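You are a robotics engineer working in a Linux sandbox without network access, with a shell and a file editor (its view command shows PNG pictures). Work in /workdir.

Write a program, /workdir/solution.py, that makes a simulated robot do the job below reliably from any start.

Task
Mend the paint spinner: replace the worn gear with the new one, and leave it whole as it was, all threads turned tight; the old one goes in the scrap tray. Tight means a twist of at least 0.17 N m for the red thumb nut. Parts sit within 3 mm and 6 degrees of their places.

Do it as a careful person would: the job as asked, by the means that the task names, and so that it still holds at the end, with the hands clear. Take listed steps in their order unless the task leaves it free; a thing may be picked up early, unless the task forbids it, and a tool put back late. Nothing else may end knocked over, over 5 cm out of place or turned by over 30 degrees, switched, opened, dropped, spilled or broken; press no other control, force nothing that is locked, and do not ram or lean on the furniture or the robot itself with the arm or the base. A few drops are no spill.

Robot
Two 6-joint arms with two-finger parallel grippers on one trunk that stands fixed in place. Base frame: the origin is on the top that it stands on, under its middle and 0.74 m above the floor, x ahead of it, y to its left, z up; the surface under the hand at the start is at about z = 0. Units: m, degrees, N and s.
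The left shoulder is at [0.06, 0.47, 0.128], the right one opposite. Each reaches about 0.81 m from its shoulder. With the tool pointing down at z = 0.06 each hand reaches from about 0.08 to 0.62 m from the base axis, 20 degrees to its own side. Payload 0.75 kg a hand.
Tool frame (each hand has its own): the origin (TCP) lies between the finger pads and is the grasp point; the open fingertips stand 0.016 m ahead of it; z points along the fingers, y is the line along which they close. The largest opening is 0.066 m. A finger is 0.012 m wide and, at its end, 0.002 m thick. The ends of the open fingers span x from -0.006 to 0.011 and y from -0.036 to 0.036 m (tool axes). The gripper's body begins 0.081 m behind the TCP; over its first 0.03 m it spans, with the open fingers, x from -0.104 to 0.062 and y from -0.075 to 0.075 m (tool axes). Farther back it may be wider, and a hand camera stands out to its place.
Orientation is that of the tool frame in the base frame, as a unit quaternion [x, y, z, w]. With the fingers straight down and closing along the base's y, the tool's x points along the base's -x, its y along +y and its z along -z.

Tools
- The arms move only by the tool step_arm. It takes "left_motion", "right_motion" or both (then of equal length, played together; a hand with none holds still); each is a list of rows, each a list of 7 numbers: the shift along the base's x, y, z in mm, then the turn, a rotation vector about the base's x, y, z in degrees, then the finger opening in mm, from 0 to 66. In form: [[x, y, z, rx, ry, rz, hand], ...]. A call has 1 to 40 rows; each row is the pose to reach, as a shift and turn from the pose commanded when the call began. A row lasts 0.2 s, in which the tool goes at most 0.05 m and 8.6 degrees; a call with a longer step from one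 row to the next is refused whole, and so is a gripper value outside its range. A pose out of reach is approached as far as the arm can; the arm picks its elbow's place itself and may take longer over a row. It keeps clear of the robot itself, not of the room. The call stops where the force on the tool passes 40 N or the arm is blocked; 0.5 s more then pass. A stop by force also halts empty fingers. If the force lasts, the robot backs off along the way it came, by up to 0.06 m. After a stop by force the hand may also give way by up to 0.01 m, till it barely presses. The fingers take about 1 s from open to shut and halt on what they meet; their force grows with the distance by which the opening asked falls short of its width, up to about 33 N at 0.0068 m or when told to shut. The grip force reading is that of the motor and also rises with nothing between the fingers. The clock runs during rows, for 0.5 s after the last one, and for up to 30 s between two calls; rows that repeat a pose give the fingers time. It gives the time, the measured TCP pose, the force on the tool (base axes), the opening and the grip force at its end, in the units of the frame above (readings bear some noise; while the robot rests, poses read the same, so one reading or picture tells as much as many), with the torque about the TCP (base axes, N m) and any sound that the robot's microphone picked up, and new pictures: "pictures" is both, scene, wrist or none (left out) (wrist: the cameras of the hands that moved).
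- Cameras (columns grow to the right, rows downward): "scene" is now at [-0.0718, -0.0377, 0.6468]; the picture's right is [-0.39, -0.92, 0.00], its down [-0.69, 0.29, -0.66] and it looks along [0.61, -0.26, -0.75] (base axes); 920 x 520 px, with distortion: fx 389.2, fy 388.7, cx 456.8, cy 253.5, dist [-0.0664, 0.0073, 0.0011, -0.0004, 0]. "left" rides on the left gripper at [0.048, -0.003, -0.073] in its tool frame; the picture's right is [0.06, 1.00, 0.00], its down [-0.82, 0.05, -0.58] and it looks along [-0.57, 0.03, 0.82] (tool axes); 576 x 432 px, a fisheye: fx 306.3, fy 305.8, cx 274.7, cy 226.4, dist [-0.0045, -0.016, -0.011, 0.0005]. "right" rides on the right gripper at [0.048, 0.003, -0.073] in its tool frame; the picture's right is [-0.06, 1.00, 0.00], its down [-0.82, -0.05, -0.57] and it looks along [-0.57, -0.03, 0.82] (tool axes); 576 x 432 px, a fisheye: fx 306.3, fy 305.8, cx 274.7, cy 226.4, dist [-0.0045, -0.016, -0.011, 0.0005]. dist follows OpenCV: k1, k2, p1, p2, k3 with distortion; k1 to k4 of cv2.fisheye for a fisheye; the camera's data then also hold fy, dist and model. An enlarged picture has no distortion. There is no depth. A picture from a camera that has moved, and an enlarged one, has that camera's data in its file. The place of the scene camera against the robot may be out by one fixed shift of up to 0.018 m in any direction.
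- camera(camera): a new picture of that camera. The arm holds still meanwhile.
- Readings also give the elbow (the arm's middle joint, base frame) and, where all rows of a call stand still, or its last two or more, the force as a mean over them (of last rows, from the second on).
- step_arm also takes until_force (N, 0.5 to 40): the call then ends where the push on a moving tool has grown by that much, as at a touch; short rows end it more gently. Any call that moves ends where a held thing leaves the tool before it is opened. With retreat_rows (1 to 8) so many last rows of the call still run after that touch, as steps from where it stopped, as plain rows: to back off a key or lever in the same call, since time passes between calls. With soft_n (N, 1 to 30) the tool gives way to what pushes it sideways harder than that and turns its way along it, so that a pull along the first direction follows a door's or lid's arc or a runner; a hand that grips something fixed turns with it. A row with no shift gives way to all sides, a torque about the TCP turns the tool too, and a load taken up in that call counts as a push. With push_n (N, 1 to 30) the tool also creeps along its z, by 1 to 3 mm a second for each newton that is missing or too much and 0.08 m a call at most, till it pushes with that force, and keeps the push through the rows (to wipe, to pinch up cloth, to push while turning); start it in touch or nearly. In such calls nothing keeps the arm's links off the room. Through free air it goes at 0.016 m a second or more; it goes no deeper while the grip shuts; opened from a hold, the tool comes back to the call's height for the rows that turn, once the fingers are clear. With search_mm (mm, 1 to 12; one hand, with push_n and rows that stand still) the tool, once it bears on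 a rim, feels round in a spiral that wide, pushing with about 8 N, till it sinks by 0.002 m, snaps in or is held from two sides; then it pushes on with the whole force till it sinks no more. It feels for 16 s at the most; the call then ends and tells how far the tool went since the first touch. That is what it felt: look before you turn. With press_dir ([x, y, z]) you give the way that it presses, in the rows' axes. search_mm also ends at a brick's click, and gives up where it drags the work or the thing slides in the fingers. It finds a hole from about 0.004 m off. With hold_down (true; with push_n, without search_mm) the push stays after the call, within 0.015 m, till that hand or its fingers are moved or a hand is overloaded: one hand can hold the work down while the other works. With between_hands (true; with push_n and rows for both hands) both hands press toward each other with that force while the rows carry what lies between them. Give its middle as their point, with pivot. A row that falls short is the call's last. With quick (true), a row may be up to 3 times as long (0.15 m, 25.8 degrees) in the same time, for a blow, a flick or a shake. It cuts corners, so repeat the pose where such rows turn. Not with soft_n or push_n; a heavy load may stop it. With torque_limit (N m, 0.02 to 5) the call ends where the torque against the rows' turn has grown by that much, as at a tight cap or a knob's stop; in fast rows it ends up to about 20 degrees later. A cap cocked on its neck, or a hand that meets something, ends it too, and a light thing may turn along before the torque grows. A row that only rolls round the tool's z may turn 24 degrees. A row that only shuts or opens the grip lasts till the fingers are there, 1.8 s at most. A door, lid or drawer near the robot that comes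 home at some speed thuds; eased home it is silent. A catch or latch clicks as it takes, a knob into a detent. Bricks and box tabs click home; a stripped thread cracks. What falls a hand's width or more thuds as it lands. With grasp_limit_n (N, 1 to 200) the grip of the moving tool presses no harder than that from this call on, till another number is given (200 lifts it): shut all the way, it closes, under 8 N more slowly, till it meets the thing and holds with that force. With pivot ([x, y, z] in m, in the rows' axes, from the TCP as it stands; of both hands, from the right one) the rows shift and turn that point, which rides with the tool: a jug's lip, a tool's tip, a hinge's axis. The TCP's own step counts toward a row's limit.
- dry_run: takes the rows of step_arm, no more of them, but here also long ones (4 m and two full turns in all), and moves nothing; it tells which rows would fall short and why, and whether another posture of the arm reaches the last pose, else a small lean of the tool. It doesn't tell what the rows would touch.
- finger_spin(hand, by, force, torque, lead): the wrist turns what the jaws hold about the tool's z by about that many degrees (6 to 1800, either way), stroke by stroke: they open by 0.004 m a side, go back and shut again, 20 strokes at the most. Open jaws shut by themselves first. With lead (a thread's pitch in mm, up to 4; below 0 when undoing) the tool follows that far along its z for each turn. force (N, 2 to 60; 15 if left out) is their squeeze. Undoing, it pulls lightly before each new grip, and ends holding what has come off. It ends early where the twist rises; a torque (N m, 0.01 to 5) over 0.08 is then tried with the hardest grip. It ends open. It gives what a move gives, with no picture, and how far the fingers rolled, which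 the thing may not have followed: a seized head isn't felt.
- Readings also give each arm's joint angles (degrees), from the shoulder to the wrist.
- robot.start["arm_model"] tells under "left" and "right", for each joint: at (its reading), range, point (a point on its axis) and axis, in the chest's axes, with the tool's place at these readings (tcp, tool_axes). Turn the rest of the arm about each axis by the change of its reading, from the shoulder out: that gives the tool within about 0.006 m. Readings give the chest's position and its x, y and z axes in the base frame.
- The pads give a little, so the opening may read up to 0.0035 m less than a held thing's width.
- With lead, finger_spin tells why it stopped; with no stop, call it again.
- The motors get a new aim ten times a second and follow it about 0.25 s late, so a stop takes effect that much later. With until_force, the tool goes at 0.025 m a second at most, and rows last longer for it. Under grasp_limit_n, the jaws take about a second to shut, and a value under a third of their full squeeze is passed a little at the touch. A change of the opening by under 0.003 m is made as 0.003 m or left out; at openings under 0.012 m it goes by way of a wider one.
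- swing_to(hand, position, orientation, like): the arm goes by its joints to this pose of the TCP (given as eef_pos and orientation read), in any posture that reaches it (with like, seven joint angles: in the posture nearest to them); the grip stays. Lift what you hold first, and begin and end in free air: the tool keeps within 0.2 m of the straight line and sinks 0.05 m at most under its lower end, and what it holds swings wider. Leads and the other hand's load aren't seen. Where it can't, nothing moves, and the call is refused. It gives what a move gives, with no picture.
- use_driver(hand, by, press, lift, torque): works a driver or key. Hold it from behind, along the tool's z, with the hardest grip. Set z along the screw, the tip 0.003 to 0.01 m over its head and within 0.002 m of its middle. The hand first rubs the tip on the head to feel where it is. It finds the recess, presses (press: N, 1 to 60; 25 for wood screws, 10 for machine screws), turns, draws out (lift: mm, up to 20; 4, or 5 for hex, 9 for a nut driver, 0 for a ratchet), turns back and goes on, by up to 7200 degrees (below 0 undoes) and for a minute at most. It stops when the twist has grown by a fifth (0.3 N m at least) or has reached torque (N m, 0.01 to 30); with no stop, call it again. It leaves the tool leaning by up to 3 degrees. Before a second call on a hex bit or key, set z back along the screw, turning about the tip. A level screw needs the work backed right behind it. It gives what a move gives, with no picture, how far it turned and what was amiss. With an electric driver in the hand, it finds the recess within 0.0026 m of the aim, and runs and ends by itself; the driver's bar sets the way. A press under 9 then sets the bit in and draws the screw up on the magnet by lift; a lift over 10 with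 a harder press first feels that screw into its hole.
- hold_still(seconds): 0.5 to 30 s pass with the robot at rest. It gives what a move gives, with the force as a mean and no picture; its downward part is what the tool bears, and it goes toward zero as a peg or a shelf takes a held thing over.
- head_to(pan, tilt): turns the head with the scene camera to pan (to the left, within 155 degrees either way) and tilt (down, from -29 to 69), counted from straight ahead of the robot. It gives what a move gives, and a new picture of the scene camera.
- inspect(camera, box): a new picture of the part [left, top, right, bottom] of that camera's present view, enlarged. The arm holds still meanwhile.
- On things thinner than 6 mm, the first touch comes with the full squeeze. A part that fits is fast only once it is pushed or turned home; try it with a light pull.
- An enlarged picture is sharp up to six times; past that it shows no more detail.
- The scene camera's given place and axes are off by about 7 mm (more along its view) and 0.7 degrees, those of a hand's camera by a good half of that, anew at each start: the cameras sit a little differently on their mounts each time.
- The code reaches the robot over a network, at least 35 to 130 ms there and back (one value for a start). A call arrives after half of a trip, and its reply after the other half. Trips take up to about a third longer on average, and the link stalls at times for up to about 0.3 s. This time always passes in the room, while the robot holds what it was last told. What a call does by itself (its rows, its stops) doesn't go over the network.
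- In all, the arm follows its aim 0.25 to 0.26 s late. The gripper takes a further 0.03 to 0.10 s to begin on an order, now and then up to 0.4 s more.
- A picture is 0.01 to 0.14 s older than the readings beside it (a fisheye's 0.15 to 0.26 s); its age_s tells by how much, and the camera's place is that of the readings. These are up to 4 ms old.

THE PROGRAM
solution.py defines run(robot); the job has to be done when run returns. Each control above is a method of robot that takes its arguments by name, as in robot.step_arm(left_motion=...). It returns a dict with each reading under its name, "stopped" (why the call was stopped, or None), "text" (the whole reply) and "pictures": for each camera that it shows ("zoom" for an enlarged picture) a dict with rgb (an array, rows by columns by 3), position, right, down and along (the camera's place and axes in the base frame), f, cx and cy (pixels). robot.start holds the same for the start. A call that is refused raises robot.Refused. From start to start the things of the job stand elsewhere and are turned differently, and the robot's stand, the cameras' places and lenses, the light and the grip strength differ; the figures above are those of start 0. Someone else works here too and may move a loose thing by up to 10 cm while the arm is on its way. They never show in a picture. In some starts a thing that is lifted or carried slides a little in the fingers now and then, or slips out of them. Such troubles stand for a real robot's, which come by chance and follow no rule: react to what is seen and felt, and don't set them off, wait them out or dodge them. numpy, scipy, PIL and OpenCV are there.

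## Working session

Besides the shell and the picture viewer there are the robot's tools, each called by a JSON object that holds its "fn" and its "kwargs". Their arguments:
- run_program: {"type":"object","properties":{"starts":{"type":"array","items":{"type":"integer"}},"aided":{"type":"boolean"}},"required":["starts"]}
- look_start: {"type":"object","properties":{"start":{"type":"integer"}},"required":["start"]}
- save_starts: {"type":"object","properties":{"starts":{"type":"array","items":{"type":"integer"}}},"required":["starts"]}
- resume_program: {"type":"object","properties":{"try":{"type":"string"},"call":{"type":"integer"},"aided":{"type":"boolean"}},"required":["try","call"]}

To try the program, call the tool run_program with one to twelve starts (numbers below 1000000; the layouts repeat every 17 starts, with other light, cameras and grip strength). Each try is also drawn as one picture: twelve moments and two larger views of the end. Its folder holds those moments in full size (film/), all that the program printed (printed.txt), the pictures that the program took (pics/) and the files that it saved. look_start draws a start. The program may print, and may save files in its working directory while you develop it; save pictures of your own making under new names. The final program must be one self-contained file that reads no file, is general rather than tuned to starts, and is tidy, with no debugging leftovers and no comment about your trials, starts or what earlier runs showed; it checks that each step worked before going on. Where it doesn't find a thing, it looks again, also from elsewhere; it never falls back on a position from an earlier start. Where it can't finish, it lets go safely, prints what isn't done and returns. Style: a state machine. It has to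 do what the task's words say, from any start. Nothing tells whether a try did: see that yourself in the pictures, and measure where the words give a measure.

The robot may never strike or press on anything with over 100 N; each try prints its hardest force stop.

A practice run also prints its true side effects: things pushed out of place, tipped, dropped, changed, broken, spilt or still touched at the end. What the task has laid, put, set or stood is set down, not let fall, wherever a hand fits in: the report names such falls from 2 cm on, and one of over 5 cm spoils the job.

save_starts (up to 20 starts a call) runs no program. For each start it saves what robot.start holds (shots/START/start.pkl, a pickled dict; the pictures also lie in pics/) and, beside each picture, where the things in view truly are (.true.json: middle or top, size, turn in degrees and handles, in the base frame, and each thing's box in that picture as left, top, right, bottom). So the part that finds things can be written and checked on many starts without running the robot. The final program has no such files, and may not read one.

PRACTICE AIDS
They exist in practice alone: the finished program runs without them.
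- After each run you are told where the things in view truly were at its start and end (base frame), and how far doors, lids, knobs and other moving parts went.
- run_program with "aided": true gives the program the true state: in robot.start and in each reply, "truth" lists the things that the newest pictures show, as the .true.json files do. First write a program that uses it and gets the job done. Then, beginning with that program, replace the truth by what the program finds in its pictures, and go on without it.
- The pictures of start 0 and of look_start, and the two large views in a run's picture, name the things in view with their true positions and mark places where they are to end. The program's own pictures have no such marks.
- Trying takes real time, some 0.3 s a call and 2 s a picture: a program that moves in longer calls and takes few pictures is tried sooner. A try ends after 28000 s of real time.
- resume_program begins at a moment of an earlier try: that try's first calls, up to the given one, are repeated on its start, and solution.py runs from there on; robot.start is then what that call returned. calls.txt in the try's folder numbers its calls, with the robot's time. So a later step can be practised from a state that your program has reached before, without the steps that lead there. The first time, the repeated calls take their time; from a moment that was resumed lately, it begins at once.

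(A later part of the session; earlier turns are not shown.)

{"fn": "run_program", "kwargs": {"starts": [0,1,2,5,7,8]}}

```text
start 0: the program ran to its end; ended at 891 s after 606 calls; force stops 0; side effects: none; picture: runs/019_start0/film.png
truly, at the start (base frame, m): paint spinner base middle [0.298, -0.077, 0.049], turned -97.0 degrees; new gear middle [0.44, -0.135, 0.019], turned -151.0 degrees; grey platter middle [0.298, -0.077, 0.068], turned -97.0 degrees; red thumb nut middle [0.298, -0.077, 0.085], turned -97.0 degrees; spinner scrap top [0.303, -0.295, 0.012], turned -70.0 degrees; scrap tray middle [0.303, -0.295, 0.021], turned -70.0 degrees; brown work board middle [0.35, -0.132, 0.004], turned -90.0 degrees; leaflet middle [0.627, -0.014, 0.133], turned -92.0 degrees
truly, at the end (base frame, m): paint spinner base middle [0.299, -0.04, 0.049], turned -139.0 degrees; new gear middle [0.274, -0.062, 0.036], turned -152.0 degrees; orange gear bridge middle [0.299, -0.04, 0.053], turned -139.0 degrees; grey platter middle [0.3, -0.04, 0.068], turned -109.0 degrees; red thumb nut middle [0.299, -0.04, 0.085], turned -90.0 degrees; worn gear middle [0.304, -0.293, 0.023], turned -148.0 degrees; spinner scrap top [0.303, -0.294, 0.012], turned -70.0 degrees; scrap tray middle [0.303, -0.294, 0.021], turned -70.0 degrees; brown work board middle [0.35, -0.131, 0.004], turned -90.0 degrees
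22.1 F [-0.6, 1.0, -0.5]
[584 844s]   see red nut m 0.80 [300.  -49.3  77.2] tilt [-0.1 -0.1] yaw -80.1 d [-0.3 -0.4 -0.6] 0.3s
[586 851s]     move [299.1 -51.7 122.5] e [ -0.69  -2.29 -11.03  -0.54  -1.53  -0.23] w 46.0 F [2.1, 3.7, -1.0]
[587 854s]     settle [298.2 -51.7 101. ] e [ -2.11  -3.03 -12.23  -1.    -1.41  -0.22] w 46.0 F [-1.3, -2.3, -2.8]
[588 854s]   see red nut m 0.86 [300.1 -49.3  77.7] tilt [ 0.3 -0.1] yaw -80.3 d [0.1 0.  0.5] 0.3s
[589 858s]     settle [298.4 -50.8 102.8] e [ -2.15  -2.17 -10.97  -0.71  -0.89  -0.05] w 46.0 F [0.2, 1.1, -1.2]
[590 861s]     settle [300.9 -51.7 104.9] e [ 0.36 -3.1  -8.87 -0.43 -0.67 -0.16] w 46.0 F [0.2, 0.5, -2.0]
[591 864s]     settle [301.2 -49.7 107.9] e [ 0.67 -1.1  -5.87 -0.1  -0.57 -0.05] w 46.0 F [-1.7, -1.6, -1.2]
[592 867s]     settle [299.2 -51.1 108.7] e [-1.33 -2.41 -5.   -0.22  0.12  0.06] w 46.0 F [-1.8, -2.3, -2.6]
[593 870s]     settle [299.9 -51.4 109.7] e [-0.62 -2.71 -4.   -0.22  0.12 -0.05] w 46.0 F [-2.6, -4.5, -2.7]
[594 873s]     settle [300.6 -49.  113.6] e [ 0.08 -0.31 -0.18  0.22 -0.09 -0.31] w 46.0 F [-1.7, -2.5, -1.7]
[595 873s]   see red nut m 0.85 [300.2 -49.1  77.7] tilt [0.1 0.1] yaw -80.1 d [ 0.1  0.2 -0. ] 0.3s
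[596 874s]     press [299.8 -50.8  93.1] e [-0.45 -1.46 -4.37 -0.62  0.27 -0.04] w 46.0 F [-4.7, -7.5, -0.1]
[598 875s]   see platter m 1.00 [300.5 -49.5  57.2] tilt [-0.   0.1] yaw -102.7 d [0.3 0.2 0.1] 0.2s
[599 875s]   see red nut m 0.76 [300.5 -49.2  77.8] tilt [-0.1  0.4] yaw -79.9 d [ 0.3 -0.   0.1] 0.3s
[600 878s]     grip [300.1 -49.7  93.3] e [ 0.4   1.1   0.21  0.18 -0.18  0.  ] w 22.6 F [-2.6, -3.1, -0.9] q7 -160.0 wound -0.218 tw 0.04
[601 882s] !! step_arm stopped in row 14 (right hand): the held thing left the tool; the commanded pose is now the measured one [] {}
[602 883s]     roll [299.7 -62.6 103.5] e [-0.97 -2.84  5.32 -0.39  1.75  0.29] w 13.0 F [-0.7, 1.9, -4.4] q7 158.1 wound -0.122 tw 0.09
SCREW_ON: the arm stopped short (stopped in row 14 (right hand): the held thing left the tool; the commanded pose is now the measured one)
[602 883s] STATE GIVE_UP  real 2474
[604 885s]     grip [299.8 -61.7 114.9] e [ 0.12  0.97 11.45  0.46  1.25  0.44] w 26.8 F [-1.4, -2.2, -0.9] q7 157.0 wound -0.091 tw 0.10
[605 887s]     move [299.3 -62.7 143.8] e [-0.38 -0.03 10.23  0.55  1.32  0.39] w 26.8 F [-0.4, -1.0, -1.4]
[606 891s]     move [ 288.8 -458.7  239.7] e [-1.07  1.32  9.74  1.2   0.39  0.55] w 26.8 F [-1.2, 0.1, -1.6]
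Not done: tighten the nut.

start 1: the program ran to its end; ended at 505 s after 346 calls; force stops 0; side effects: none; picture: runs/019_start1/film.png
truly, at the start (base frame, m): paint spinner base middle [0.408, -0.03, 0.049], turned -80.0 degrees; new gear middle [0.396, -0.226, 0.019], turned -151.0 degrees; grey platter middle [0.408, -0.03, 0.068], turned -80.0 degrees; red thumb nut middle [0.408, -0.03, 0.085], turned -80.0 degrees; spinner scrap top [0.371, -0.323, 0.012], turned -90.0 degrees; scrap tray middle [0.371, -0.323, 0.021], turned -90.0 degrees; brown work board middle [0.353, -0.048, 0.004], turned -90.0 degrees; leaflet middle [0.629, -0.127, 0.133], turned -91.0 degrees
truly, at the end (base frame, m): paint spinner base middle [0.368, -0.081, 0.049], turned -80.0 degrees; new gear middle [0.445, -0.202, 0.019], turned 10.0 degrees; black gear middle [0.134, -0.007, 0.008], turned -93.0 degrees; orange gear bridge middle [0.234, -0.19, 0.013], turned -90.0 degrees; grey platter middle [0.087, -0.15, 0.01], turned -31.0 degrees; red thumb nut middle [0.233, -0.024, 0.015], turned 8.0 degrees; worn gear middle [0.371, -0.321, 0.023], turned -158.0 degrees; spinner scrap top [0.372, -0.323, 0.012], turned -90.0 degrees; scrap tray middle [0.372, -0.323, 0.021], turned -90.0 degrees
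 spinner m 0.75 [364.  -80.6   7.1] tilt [ 0.  -0.3] yaw -79.5 d [ 1.   0.4 -0. ] 0.6s
[327 478s]     move [ 371.1 -114.8  135.2] e [ 0.74 -0.99  1.08 -0.13 -0.08  0.06] w 14.4 F [1.6, 0.9, -1.0]
[328 478s]   see new gear m 0.93 [ 370.9 -114.6  112. ] tilt [-0.1 -0.4] yaw -76.1 d [0.2 0.6 0.3] 0.3s
[328 478s]   hold [-0.3  0.2 23.2] tilt [-0.5  0.2] yaw 2.4
[329 478s]   see spinner m 0.56 [362.9 -80.8   7.3] tilt [ 0.1 -0.2] yaw -79.5 d [-1.1 -0.2  0.2] 1.3s
[330 484s]     settle [ 368.6 -113.3   84.4] e [-1.35  0.61  0.51 -0.16 -0.02 -0.03] w 14.4 F [-1.5, -0.4, -0.5]
[331 484s]   see new gear m 0.92 [ 368.5 -113.3   61. ] tilt [-0.4 -0.8] yaw -79.5 d [-0.2 -0.3 -0.2] 0.3s
[331 484s]   hold [ 0.   0.5 23.4] tilt [-0.5  0.3] yaw 2.4
[332 484s]   see spinner m 0.50 [363.3 -81.3   7.1] tilt [ 0.1 -0.2] yaw -79.4 d [ 0.4 -0.4 -0.2] 1.2s
FIT: the spinner is not where it should be
[332 484s] STATE GIVE_UP new gear real 1229
[333 487s]     move [ 369.9 -113.9  135.1] e [-0.04 -0.01  0.99  0.09 -0.08 -0.08] w 14.4 F [-1.6, -1.0, -1.3]
[334 489s]     move [ 442.  -202.1  134.7] e [ 2.3  -3.29  0.52 -0.24 -0.03 -0.28] w 14.4 F [1.0, -0.9, 0.2]
[335 489s]   see new gear m 0.88 [ 441.9 -202.3  111.4] tilt [-0.1  0.3] yaw -90.2 d [0.2 0.2 0.2] 0.3s
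[335 489s]   hold [-0.2  0.2 23.2] tilt [-0.5  0.2] yaw 2.3
[336 491s]     move [ 441.8 -202.    40.3] e [ 1.61 -2.06  0.98  0.09  0.03 -0.13] w 14.4 F [0.6, 1.2, -2.1]
[337 492s]     press [ 440.6 -202.5   35.2] e [ 0.41 -2.56 -0.12  0.09  0.03 -0.12] w 14.4 F [0.7, 0.1, 3.6]
[338 492s]     press [ 440.7 -202.6   32.7] e [ 0.51 -2.66  0.37  0.09 -0.13 -0.12] w 14.4 F [1.2, 0.4, 3.8]
[339 493s]     press [ 440.6 -202.6   31.6] e [ 0.41 -2.66  2.27  0.09 -0.13 -0.12] w 14.4 F [0.8, -0.8, 6.9]
[340 494s]     press [ 440.8 -202.4   31.3] e [ 0.6  -2.45  4.97  0.17 -0.05 -0.12] w 14.4 F [-0.1, -0.1, 11.5]
[342 496s]     grip [ 440.1 -202.4   31.7] e [-0.7   0.    0.41  0.    0.16  0.  ] w 36.3 F [-2.5, -1.6, -2.0] q7 -56.8 wound -0.091 tw 0.08
[343 499s]     move [ 440.1 -202.2  135.2] e [-0.64  0.21  1.07  0.22 -0.1   0.23] w 36.3 F [2.2, 1.6, -0.2]
[345 501s]     grip [ 440.  -201.9  135.3] e [-0.1   0.3   0.1   0.08  0.08  0.  ] w 58.5 F [4.3, 3.0, 0.0] q7 -57.2 wound -0.092 tw 0.05
[346 505s]     move [ 290.7 -461.   230.7] e [ 0.72 -1.    0.73 -0.01  0.1  -0.05] w 58.5 F [1.2, -0.8, 0.8]
Not done: fit the new gear, fit the black gear, fit the bridge, fit the platter, fit the red nut, tighten the nut, put the spinner back.

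start 2: the program ran to its end; ended at 471 s after 318 calls; force stops 0; side effects: none; picture: runs/019_start2/film.png
truly, at the start (base frame, m): paint spinner base middle [0.308, -0.048, 0.049], turned -76.0 degrees; new gear middle [0.458, -0.072, 0.019], turned -5.0 degrees; grey platter middle [0.308, -0.048, 0.068], turned -76.0 degrees; red thumb nut middle [0.308, -0.048, 0.085], turned -76.0 degrees; spinner scrap top [0.275, -0.3, 0.012], turned 49.0 degrees; brown work board middle [0.338, -0.069, 0.004], turned -90.0 degrees; scrap tray middle [0.275, -0.3, 0.021], turned 49.0 degrees; leaflet middle [0.622, -0.102, 0.133], turned -88.0 degrees
truly, at the end (base frame, m): paint spinner base middle [0.308, -0.051, 0.049], turned -77.0 degrees; new gear middle [0.221, -0.177, 0.019], turned 43.0 degrees; black gear middle [0.401, -0.359, 0.016], turned -93.0 degrees; orange gear bridge middle [0.413, -0.212, 0.013], turned -91.0 degrees; grey platter middle [0.081, -0.151, 0.01], turned -61.0 degrees; red thumb nut middle [0.132, -0.01, 0.007], turned 57.0 degrees; worn gear middle [0.276, -0.3, 0.023], turned -155.0 degrees; spinner scrap top [0.276, -0.3, 0.012], turned 49.0 degrees; scrap tray middle [0.276, -0.3, 0.021], turned 49.0 degrees
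4 F [-2.3, -4.6, -1.6]
[298 444s]   see spinner m 0.82 [307.6 -50.5  17.4] tilt [-0.2 -0.3] yaw -76.2 d [0.9 1.7 0.2] 0.2s
[299 446s]     move [317.2 -88.6 145.7] e [ 1.11  0.18  1.5   0.46 -0.2  -0.1 ] w 14.4 F [2.7, 2.8, 0.1]
[300 446s]   see new gear m 0.91 [318.1 -89.4 125.7] tilt [-0.4 -0.7] yaw -76.4 d [-0.1  0.   0.2] 0.3s
[300 446s]   hold [ 2.6 -0.3 19.9] tilt [3.8 0.1] yaw 4.1
[301 446s]   see spinner m 0.65 [306.5 -52.1  17.3] tilt [-0.1 -0.2] yaw -76.2 d [-1.1 -1.6 -0.1] 1.2s
[302 451s]     settle [314.2 -83.7  88.6] e [ 0.06  0.05 -2.13 -0.08  0.15  0.2 ] w 14.4 F [2.8, 4.3, -0.1]
[303 451s]   see new gear m 0.92 [315.1 -84.4  68.3] tilt [-0.5 -1.1] yaw -76.1 d [ 0.1  0.  -0.3] 0.3s
[303 451s]   hold [ 2.6 -0.4 20.2] tilt [3.8 0. ] yaw 4.2
[304 451s]   see spinner m 0.42 [307.3 -51.2  15.5] tilt [-0.8 -1.9] yaw -76.3 d [ 0.9  0.8 -1.8] 1.0s
FIT: the spinner is not where it should be
[304 451s] STATE GIVE_UP new gear real 1109
[305 454s]     move [314.8 -83.4 145.7] e [ 0.61  0.33  1.25  0.18 -0.05 -0.32] w 14.4 F [3.9, 5.2, 1.2]
[306 456s]     move [ 221.4 -185.2  145. ] e [ 1.45  0.52  0.8   0.33 -0.2  -0.29] w 14.4 F [2.1, 3.4, -0.5]
[307 456s]   see new gear m 0.91 [ 222.1 -186.5  125. ] tilt [-0.2 -0.4] yaw -90.3 d [ 0.1 -0.1  0.3] 0.3s
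[307 456s]   hold [ 2.7 -0.5 19.9] tilt [3.7 0. ] yaw 4.2
[308 458s]     move [ 218.6 -179.3   44.3] e [-0.77 -0.67 -2.11 -0.1  -0.05 -0.16] w 14.4 F [0.0, 0.3, -2.3]
[309 458s]     press [ 218.6 -178.2   42. ] e [-0.78  0.43 -0.42  0.23 -0.04 -0.24] w 14.4 F [0.6, 1.6, 3.8]
[310 459s]     press [ 218.8 -178.4   39.1] e [-0.58  0.23 -0.32  0.06 -0.04 -0.24] w 14.4 F [0.0, 1.0, 2.3]
[311 460s]     press [ 219.  -178.2   38. ] e [-0.39  0.44  1.58  0.23 -0.04 -0.24] w 14.4 F [-0.7, -2.5, 8.8]
[312 461s]     press [ 219.  -178.1   37.8] e [-0.39  0.54  4.38  0.23 -0.04 -0.24] w 14.4 F [-1.5, -5.2, 16.8]
[314 463s]     grip [ 219.6 -177.2   37.9] e [ 0.6   0.9   0.09  0.16 -0.15 -0.33] w 36.4 F [1.7, 1.9, -0.6] q7 -35.3 wound -0.100 tw -0.03
[315 465s]     move [ 219.2 -178.   146.1] e [ 0.25  0.02  1.68  0.06  0.05 -0.22] w 36.4 F [-1.4, -2.8, -1.7]
[317 467s]     grip [ 218.9 -178.4  146.5] e [-0.29 -0.4   0.41 -0.16 -0.   -0.  ] w 58.4 F [-1.1, -3.4, -1.8] q7 -34.4 wound -0.065 tw -0.01
[318 471s]     move [ 290.  -460.3  229.8] e [-0.07 -0.24 -0.21 -0.12  0.02 -0.31] w 58.4 F [-0.3, 0.6, -1.1]
Not done: fit the new gear, fit the black gear, fit the bridge, fit the platter, fit the red nut, tighten the nut.

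start 5: the program ran to its end; ended at 805 s after 536 calls; force stops 0; side effects: none; picture: runs/019_start5/film.png
truly, at the start (base frame, m): paint spinner base middle [0.324, -0.063, 0.049], turned -41.0 degrees; new gear middle [0.406, -0.258, 0.019], turned -73.0 degrees; grey platter middle [0.324, -0.063, 0.068], turned -41.0 degrees; red thumb nut middle [0.324, -0.063, 0.085], turned -41.0 degrees; spinner scrap top [0.353, -0.366, 0.012], turned -90.0 degrees; brown work board middle [0.331, -0.091, 0.004], turned -90.0 degrees; scrap tray middle [0.353, -0.366, 0.021], turned -90.0 degrees; leaflet middle [0.624, -0.039, 0.133], turned -89.0 degrees
truly, at the end (base frame, m): paint spinner base middle [0.317, -0.118, 0.049], turned -84.0 degrees; new gear middle [0.32, -0.152, 0.036], turned -13.0 degrees; orange gear bridge middle [0.317, -0.118, 0.053], turned -85.0 degrees; grey platter middle [0.317, -0.118, 0.068], turned 6.0 degrees; red thumb nut middle [0.317, -0.118, 0.085], turned 84.0 degrees; worn gear middle [0.354, -0.363, 0.023], turned -163.0 degrees; spinner scrap top [0.353, -0.366, 0.012], turned -90.0 degrees; scrap tray middle [0.353, -0.366, 0.021], turned -90.0 degrees; brown work board middle [0.331, -0.091, 0.004], turned -90.0 degrees
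105.9] e [-0.2   0.    2.    0.    0.    0.01] w 22.1 F [1.8, 2.7, 0.7] q7 29.7 wound -0.087 tw -0.06
[515 769s]     move [324.  -99.1 134.4] e [-1.47 -1.44  0.24 -0.14  0.22 -0.02] w 22.1 F [-2.7, -2.3, -2.4]
[515 769s] STATE SCREW_ON  real 1867
[516 771s]     move [314.  -89.6 133.5] e [-0.62 -0.43 -0.61 -0.03  0.06  0.15] w 22.1 F [2.2, 3.6, 0.4]
[517 771s]   see platter m 0.98 [ 307.3 -109.4   57.8] tilt [-0.  0.] yaw -79.7 d [ -6.  -18.3  -0. ] 1.4s
[518 774s]     move [312.6 -91.6 134.8] e [-1.34 -0.42  0.5  -0.14 -0.01  0.28] w 22.1 F [0.6, 0.8, 0.1]
[519 774s]   see red nut m 0.94 [ 307.4 -108.9   78. ] tilt [0.1 0.5] yaw -16.4 d [ -6.1 -17.9  -0.3] 1.4s
[521 782s]     move [ 307.3 -109.2  135.1] e [-0.17 -0.74  0.86 -0.06 -0.12  0.28] w 45.9 F [2.6, 2.4, 0.4]
[522 785s]     settle [ 306.4 -109.   111.8] e [-1.5  -0.99 -2.17 -0.46  0.22  0.34] w 45.9 F [0.2, 0.6, -3.6]
[523 785s]   see red nut m 0.82 [ 307.6 -108.8   78.6] tilt [ 0.4 -0.4] yaw -16.7 d [0.2 0.1 0.6] 0.3s
[524 788s]     settle [ 308.1 -107.7  115.2] e [-0.08  0.59  0.58  0.25  0.    0.06] w 45.9 F [3.2, 6.1, 0.0]
[525 788s]   see red nut m 0.81 [ 307.5 -108.8   78.6] tilt [ 0.6 -0.2] yaw -16.7 d [-0.1  0.   0. ] 0.3s
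[526 790s]     press [ 307.9 -110.1   96.7] e [ 0.19 -1.12 -0.86 -0.32  0.07  0.13] w 45.9 F [-4.5, -5.2, -0.7]
[528 790s]   see platter m 1.00 [ 307.7 -108.8   57.8] tilt [-0.1 -0.1] yaw -79.8 d [0.4 0.5 0.1] 0.2s
[529 790s]   see red nut m 0.72 [ 307.8 -108.9   78.5] tilt [0.3 0.2] yaw -16.3 d [ 0.3 -0.1 -0.2] 0.2s
[530 793s]     grip [ 306.7 -109.8   97.2] e [-1.2   0.3   0.52 -0.06  0.22  0.01] w 24.1 F [-3.5, -3.2, 0.0] q7 -160.3 wound -0.069 tw 0.06
[531 797s] !! step_arm stopped in row 14 (right hand): the held thing left the tool; the commanded pose is now the measured one [] {}
[532 798s]     roll [304.9 -98.7 106.4] e [-0.31  1.3   1.98  0.17 -0.16  0.42] w 0.0 F [0.6, -0.7, -4.9] q7 139.0 wound -0.074 tw -0.07
SCREW_ON: the arm stopped short (stopped in row 14 (right hand): the held thing left the tool; the commanded pose is now the measured one)
[532 798s] STATE GIVE_UP  real 1941
[534 800s]     grip [304.7 -99.3 107.1] e [-0.2  -0.6   0.71 -0.08  0.08  0.  ] w 22.1 F [0.2, 0.7, -1.8] q7 139.0 wound -0.061 tw -0.02
[535 801s]     move [ 304.2 -100.1  136.1] e [-0.67 -1.35  1.79 -0.07  0.1  -0.24] w 22.1 F [-0.3, -0.6, -0.6]
[536 805s]     move [ 288.  -460.   229.7] e [-2.09 -0.12 -0.28 -0.12 -0.02 -0.35] w 22.1 F [-0.6, 0.5, -1.2]
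Not done: tighten the nut.

start 7: the program ran to its end; ended at 604 s after 412 calls; force stops 0; side effects: none; picture: runs/019_start7/film.png
truly, at the start (base frame, m): paint spinner base middle [0.361, 0.034, 0.049], turned -102.0 degrees; new gear middle [0.402, -0.108, 0.019], turned -93.0 degrees; grey platter middle [0.361, 0.034, 0.068], turned -102.0 degrees; red thumb nut middle [0.361, 0.034, 0.085], turned -102.0 degrees; spinner scrap top [0.273, -0.184, 0.012], turned 11.0 degrees; scrap tray middle [0.273, -0.184, 0.021], turned 11.0 degrees; brown work board middle [0.337, -0.05, 0.004], turned -92.0 degrees; leaflet middle [0.631, -0.05, 0.133], turned -90.0 degrees
truly, at the end (base frame, m): paint spinner base middle [0.281, -0.012, 0.049], turned -109.0 degrees; new gear middle [0.27, -0.045, 0.036], turned -69.0 degrees; black gear middle [0.281, -0.012, 0.04], turned -56.0 degrees; orange gear bridge middle [0.281, -0.013, 0.053], turned -109.0 degrees; grey platter middle [0.067, -0.212, 0.01], turned -31.0 degrees; red thumb nut middle [0.136, -0.022, 0.007], turned -45.0 degrees; worn gear middle [0.271, -0.183, 0.023], turned -130.0 degrees; spinner scrap top [0.273, -0.183, 0.012], turned 11.0 degrees; scrap tray middle [0.273, -0.183, 0.021], turned 11.0 degrees; brown work board middle [0.337, -0.05, 0.004], turned -91.0 degrees
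[391 562s] STATE PICK platter real 1464
[392 565s]     move [277.1  -6.  140.7] e [ 1.89 -3.03  7.5   0.32 -0.2   0.38] w 53.3 F [-4.2, -9.8, -2.8]
[393 565s]   see spinner m 0.62 [274.7  -4.9   6.3] tilt [ 0.  -0.1] yaw -107.5 d [0.3 0.1 0.1] 2.7s
[394 570s]     move [  71.2 -154.6  137.5] e [ 0.31  0.4   4.18  0.72 -0.1  -0.16] w 53.3 F [0.3, 0.9, -0.9]
[395 570s]   see platter m 1.00 [  70.7 -157.6   -1. ] tilt [0.1 0. ] yaw -89.7 d [ 0.2  0.  -0.2] 0.2s
[396 572s]     move [  71.2 -154.6  137.5] e [ 0.08  0.34  4.18  0.73 -0.12 -0.12] w 53.3 F [0.6, 2.2, 0.5]
[397 576s]     settle [  72.1 -148.5   45.1] e [ 1.05  1.3   3.92  0.71 -0.06  0.07] w 53.3 F [-0.4, 0.3, -0.6]
[398 576s]   see platter m 0.10 [  71.5 -160.    -1.3] tilt [1.9 0.3] yaw -87.5 d [ 0.8 -2.4 -0.4] 1.2s
PICK: the platter is not where it should be
[398 576s] STATE RECOVER platter real 1490
[400 579s]     grip [  72.4 -149.1   45.4] e [ 0.53  0.32  0.16  0.05 -0.06 -0.15] w 65.9 F [0.4, 3.2, -1.4] q7 -0.4 wound -0.094 tw -0.03
[401 581s]     move [  71.4 -150.7  134.6] e [-0.44 -1.27  1.31  0.07 -0.    0.01] w 65.9 F [0.0, -1.4, -1.1]
[401 581s] STATE PICK platter real 1497
[402 583s]     move [275.7  -4.6 135.3] e [ 0.19 -1.77  2.02 -0.01  0.02 -0.01] w 65.9 F [-2.2, -4.2, -2.4]
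[403 583s]   see spinner m 0.62 [274.3  -4.9   6.2] tilt [ 0.  -0.2] yaw -107.5 d [-0.4  0.  -0.1] 2.5s
[404 588s]     move [  71.3 -155.5  135.3] e [ 0.19 -0.54  2.05  0.33 -0.04 -0.13] w 65.9 F [0.0, 0.7, -0.7]
[405 588s]   see platter m 0.16 [  98.3 -188.4   -0.2] tilt [-2.6 -1.5] yaw -89.7 d [ 27.6 -30.9   0.7] 2.3s
[406 595s]     move [ 287.9 -460.8  229.9] e [-2.25 -0.73 -0.11  0.04 -0.14 -0.01] w 65.9 F [-2.3, -0.4, -1.5]
[408 599s] !! step_arm stopped in row 9 (right hand): the arm was blocked (upper arm on something outside); the commanded pose is now the measured one [] {}
[409 600s]     move [ 171.1 -334.4  180.3] e [-2.57 -2.76 -4.81 -0.61  0.85 -0.07] w 65.9 F [1.7, 2.9, -3.6]
PICK: the arm stopped short (stopped in row 9 (right hand): the arm was blocked (upper arm on something outside); the commanded pose is now the measured one)
[409 600s] STATE GIVE_UP platter real 1528
[411 601s]     grip [ 170.7 -334.4  180.3] e [-0.4   0.    0.03  0.11  0.04 -0.  ] w 65.9 F [1.6, 5.7, -0.2] q7 5.5 wound -0.076 tw 0.09
[412 604s]     move [ 288.9 -460.6  230.3] e [-1.22 -0.51  0.31 -0.3  -0.01  0.11] w 65.9 F [0.4, -0.1, -0.8]
Not done: fit the platter, fit the red nut, tighten the nut, put the spinner back.

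start 8: the program ran to its end; ended at 570 s after 387 calls; force stops 0; side effects: none; picture: runs/019_start8/film.png
truly, at the start (base frame, m): paint spinner base middle [0.308, -0.044, 0.049], turned -92.0 degrees; new gear middle [0.435, -0.018, 0.019], turned 69.0 degrees; grey platter middle [0.308, -0.044, 0.068], turned -92.0 degrees; red thumb nut middle [0.308, -0.044, 0.085], turned -92.0 degrees; spinner scrap top [0.335, -0.288, 0.012], turned -36.0 degrees; brown work board middle [0.349, -0.055, 0.004], turned -89.0 degrees; scrap tray middle [0.335, -0.288, 0.021], turned -36.0 degrees; leaflet middle [0.617, -0.047, 0.133], turned -90.0 degrees
truly, at the end (base frame, m): paint spinner base middle [0.308, -0.044, 0.049], turned -92.0 degrees; new gear middle [0.307, -0.078, 0.036], turned 111.0 degrees; black gear middle [0.308, -0.044, 0.04], turned -46.0 degrees; orange gear bridge middle [0.308, -0.045, 0.053], turned -93.0 degrees; grey platter middle [0.033, -0.22, 0.01], turned -60.0 degrees; red thumb nut middle [0.245, -0.18, 0.015], turned 7.0 degrees; worn gear middle [0.334, -0.287, 0.023], turned -150.0 degrees; spinner scrap top [0.335, -0.288, 0.012], turned -36.0 degrees; scrap tray middle [0.335, -0.288, 0.021], turned -36.0 degrees
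r real 1324
[367 530s]     move [315.1 -43.8 134.7] e [ 1.35 -0.84 -0.43 -0.11  0.11 -0.06] w 66.0 F [-3.3, -4.7, -2.1]
[368 530s]   see spinner m 0.66 [313.4 -45.5   8.3] tilt [ 0.  -0.2] yaw -92.6 d [-0.2 -0.3  0.1] 2.4s
[369 536s]     move [ 101.1 -238.9  134.6] e [ 1.67 -0.25 -0.67 -0.11 -0.    0.01] w 66.0 F [0.3, -0.7, -2.2]
[370 536s]   see platter m 0.13 [ 104.5 -236.3    9.7] tilt [-0.  -1.5] yaw -87.4 d [5.4 4.6 8.6] 2.3s
[371 542s]     move [ 288.6 -459.5  229.1] e [-1.5   0.51 -0.86  0.11  0.02  0.08] w 66.0 F [0.1, -0.1, -1.1]
[373 545s] !! step_arm stopped in row 9 (right hand): the arm was blocked (upper arm on something outside); the commanded pose is now the measured one [] {}
[374 546s]     move [ 179.9 -360.7  188.2] e [-2.7  -1.61 -4.97 -0.36  0.72 -0.15] w 66.0 F [2.2, 2.7, -2.1]
PICK: the arm stopped short (stopped in row 9 (right hand): the arm was blocked (upper arm on something outside); the commanded pose is now the measured one)
[374 546s] STATE RECOVER platter real 1355
[376 548s]     grip [ 180.  -360.2  188.4] e [ 0.1   0.49  0.21  0.25 -0.04 -0.  ] w 66.0 F [-1.2, -0.1, -0.7] q7 3.3 wound -0.078 tw 0.03
[376 548s] STATE PICK platter real 1357
[377 551s]     move [313.4 -43.7 135.6] e [-0.19 -0.32  0.33 -0.    0.07  0.14] w 66.0 F [-4.1, -6.0, -3.6]
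[378 551s]   see spinner m 0.62 [313.6 -45.    9.2] tilt [ 0.  -0.2] yaw -92.6 d [0.2 0.5 0.9] 2.6s
[379 556s]     move [ 100.3 -238.   135.9] e [ 0.85  0.66 -0.33 -0.04 -0.09  0.26] w 66.0 F [1.3, 0.3, -1.1]
[380 556s]   see platter m 0.13 [  92.3 -230.2   -5.9] tilt [-1.   3.2] yaw -96.6 d [-6.7 10.6 -7. ] 2.2s
[381 562s]     move [ 288.9 -460.8  229.1] e [-1.2  -0.81 -0.87 -0.01  0.14  0.2 ] w 66.0 F [0.2, -0.4, -0.6]
[383 565s] !! step_arm stopped in row 9 (right hand): the arm was blocked (upper arm on something outside); the commanded pose is now the measured one [] {}
[384 566s]     move [ 180.7 -359.3  187.7] e [-2.   -2.21 -4.77 -0.59  0.65 -0.  ] w 66.0 F [2.1, 1.5, -3.0]
PICK: the arm stopped short (stopped in row 9 (right hand): the arm was blocked (upper arm on something outside); the commanded pose is now the measured one)
[384 566s] STATE GIVE_UP platter real 1387
[386 568s]     grip [ 180.8 -358.8  187.8] e [ 0.1   0.5   0.11  0.15 -0.07 -0.11] w 66.0 F [2.0, 3.7, 0.7] q7 3.8 wound -0.103 tw 0.05
[387 570s]     move [ 289.3 -460.4  229.1] e [-0.8  -0.4  -0.86 -0.01  0.03 -0.03] w 66.0 F [-0.8, -0.1, -1.1]
Not done: fit the platter, fit the red nut, tighten the nut.
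```

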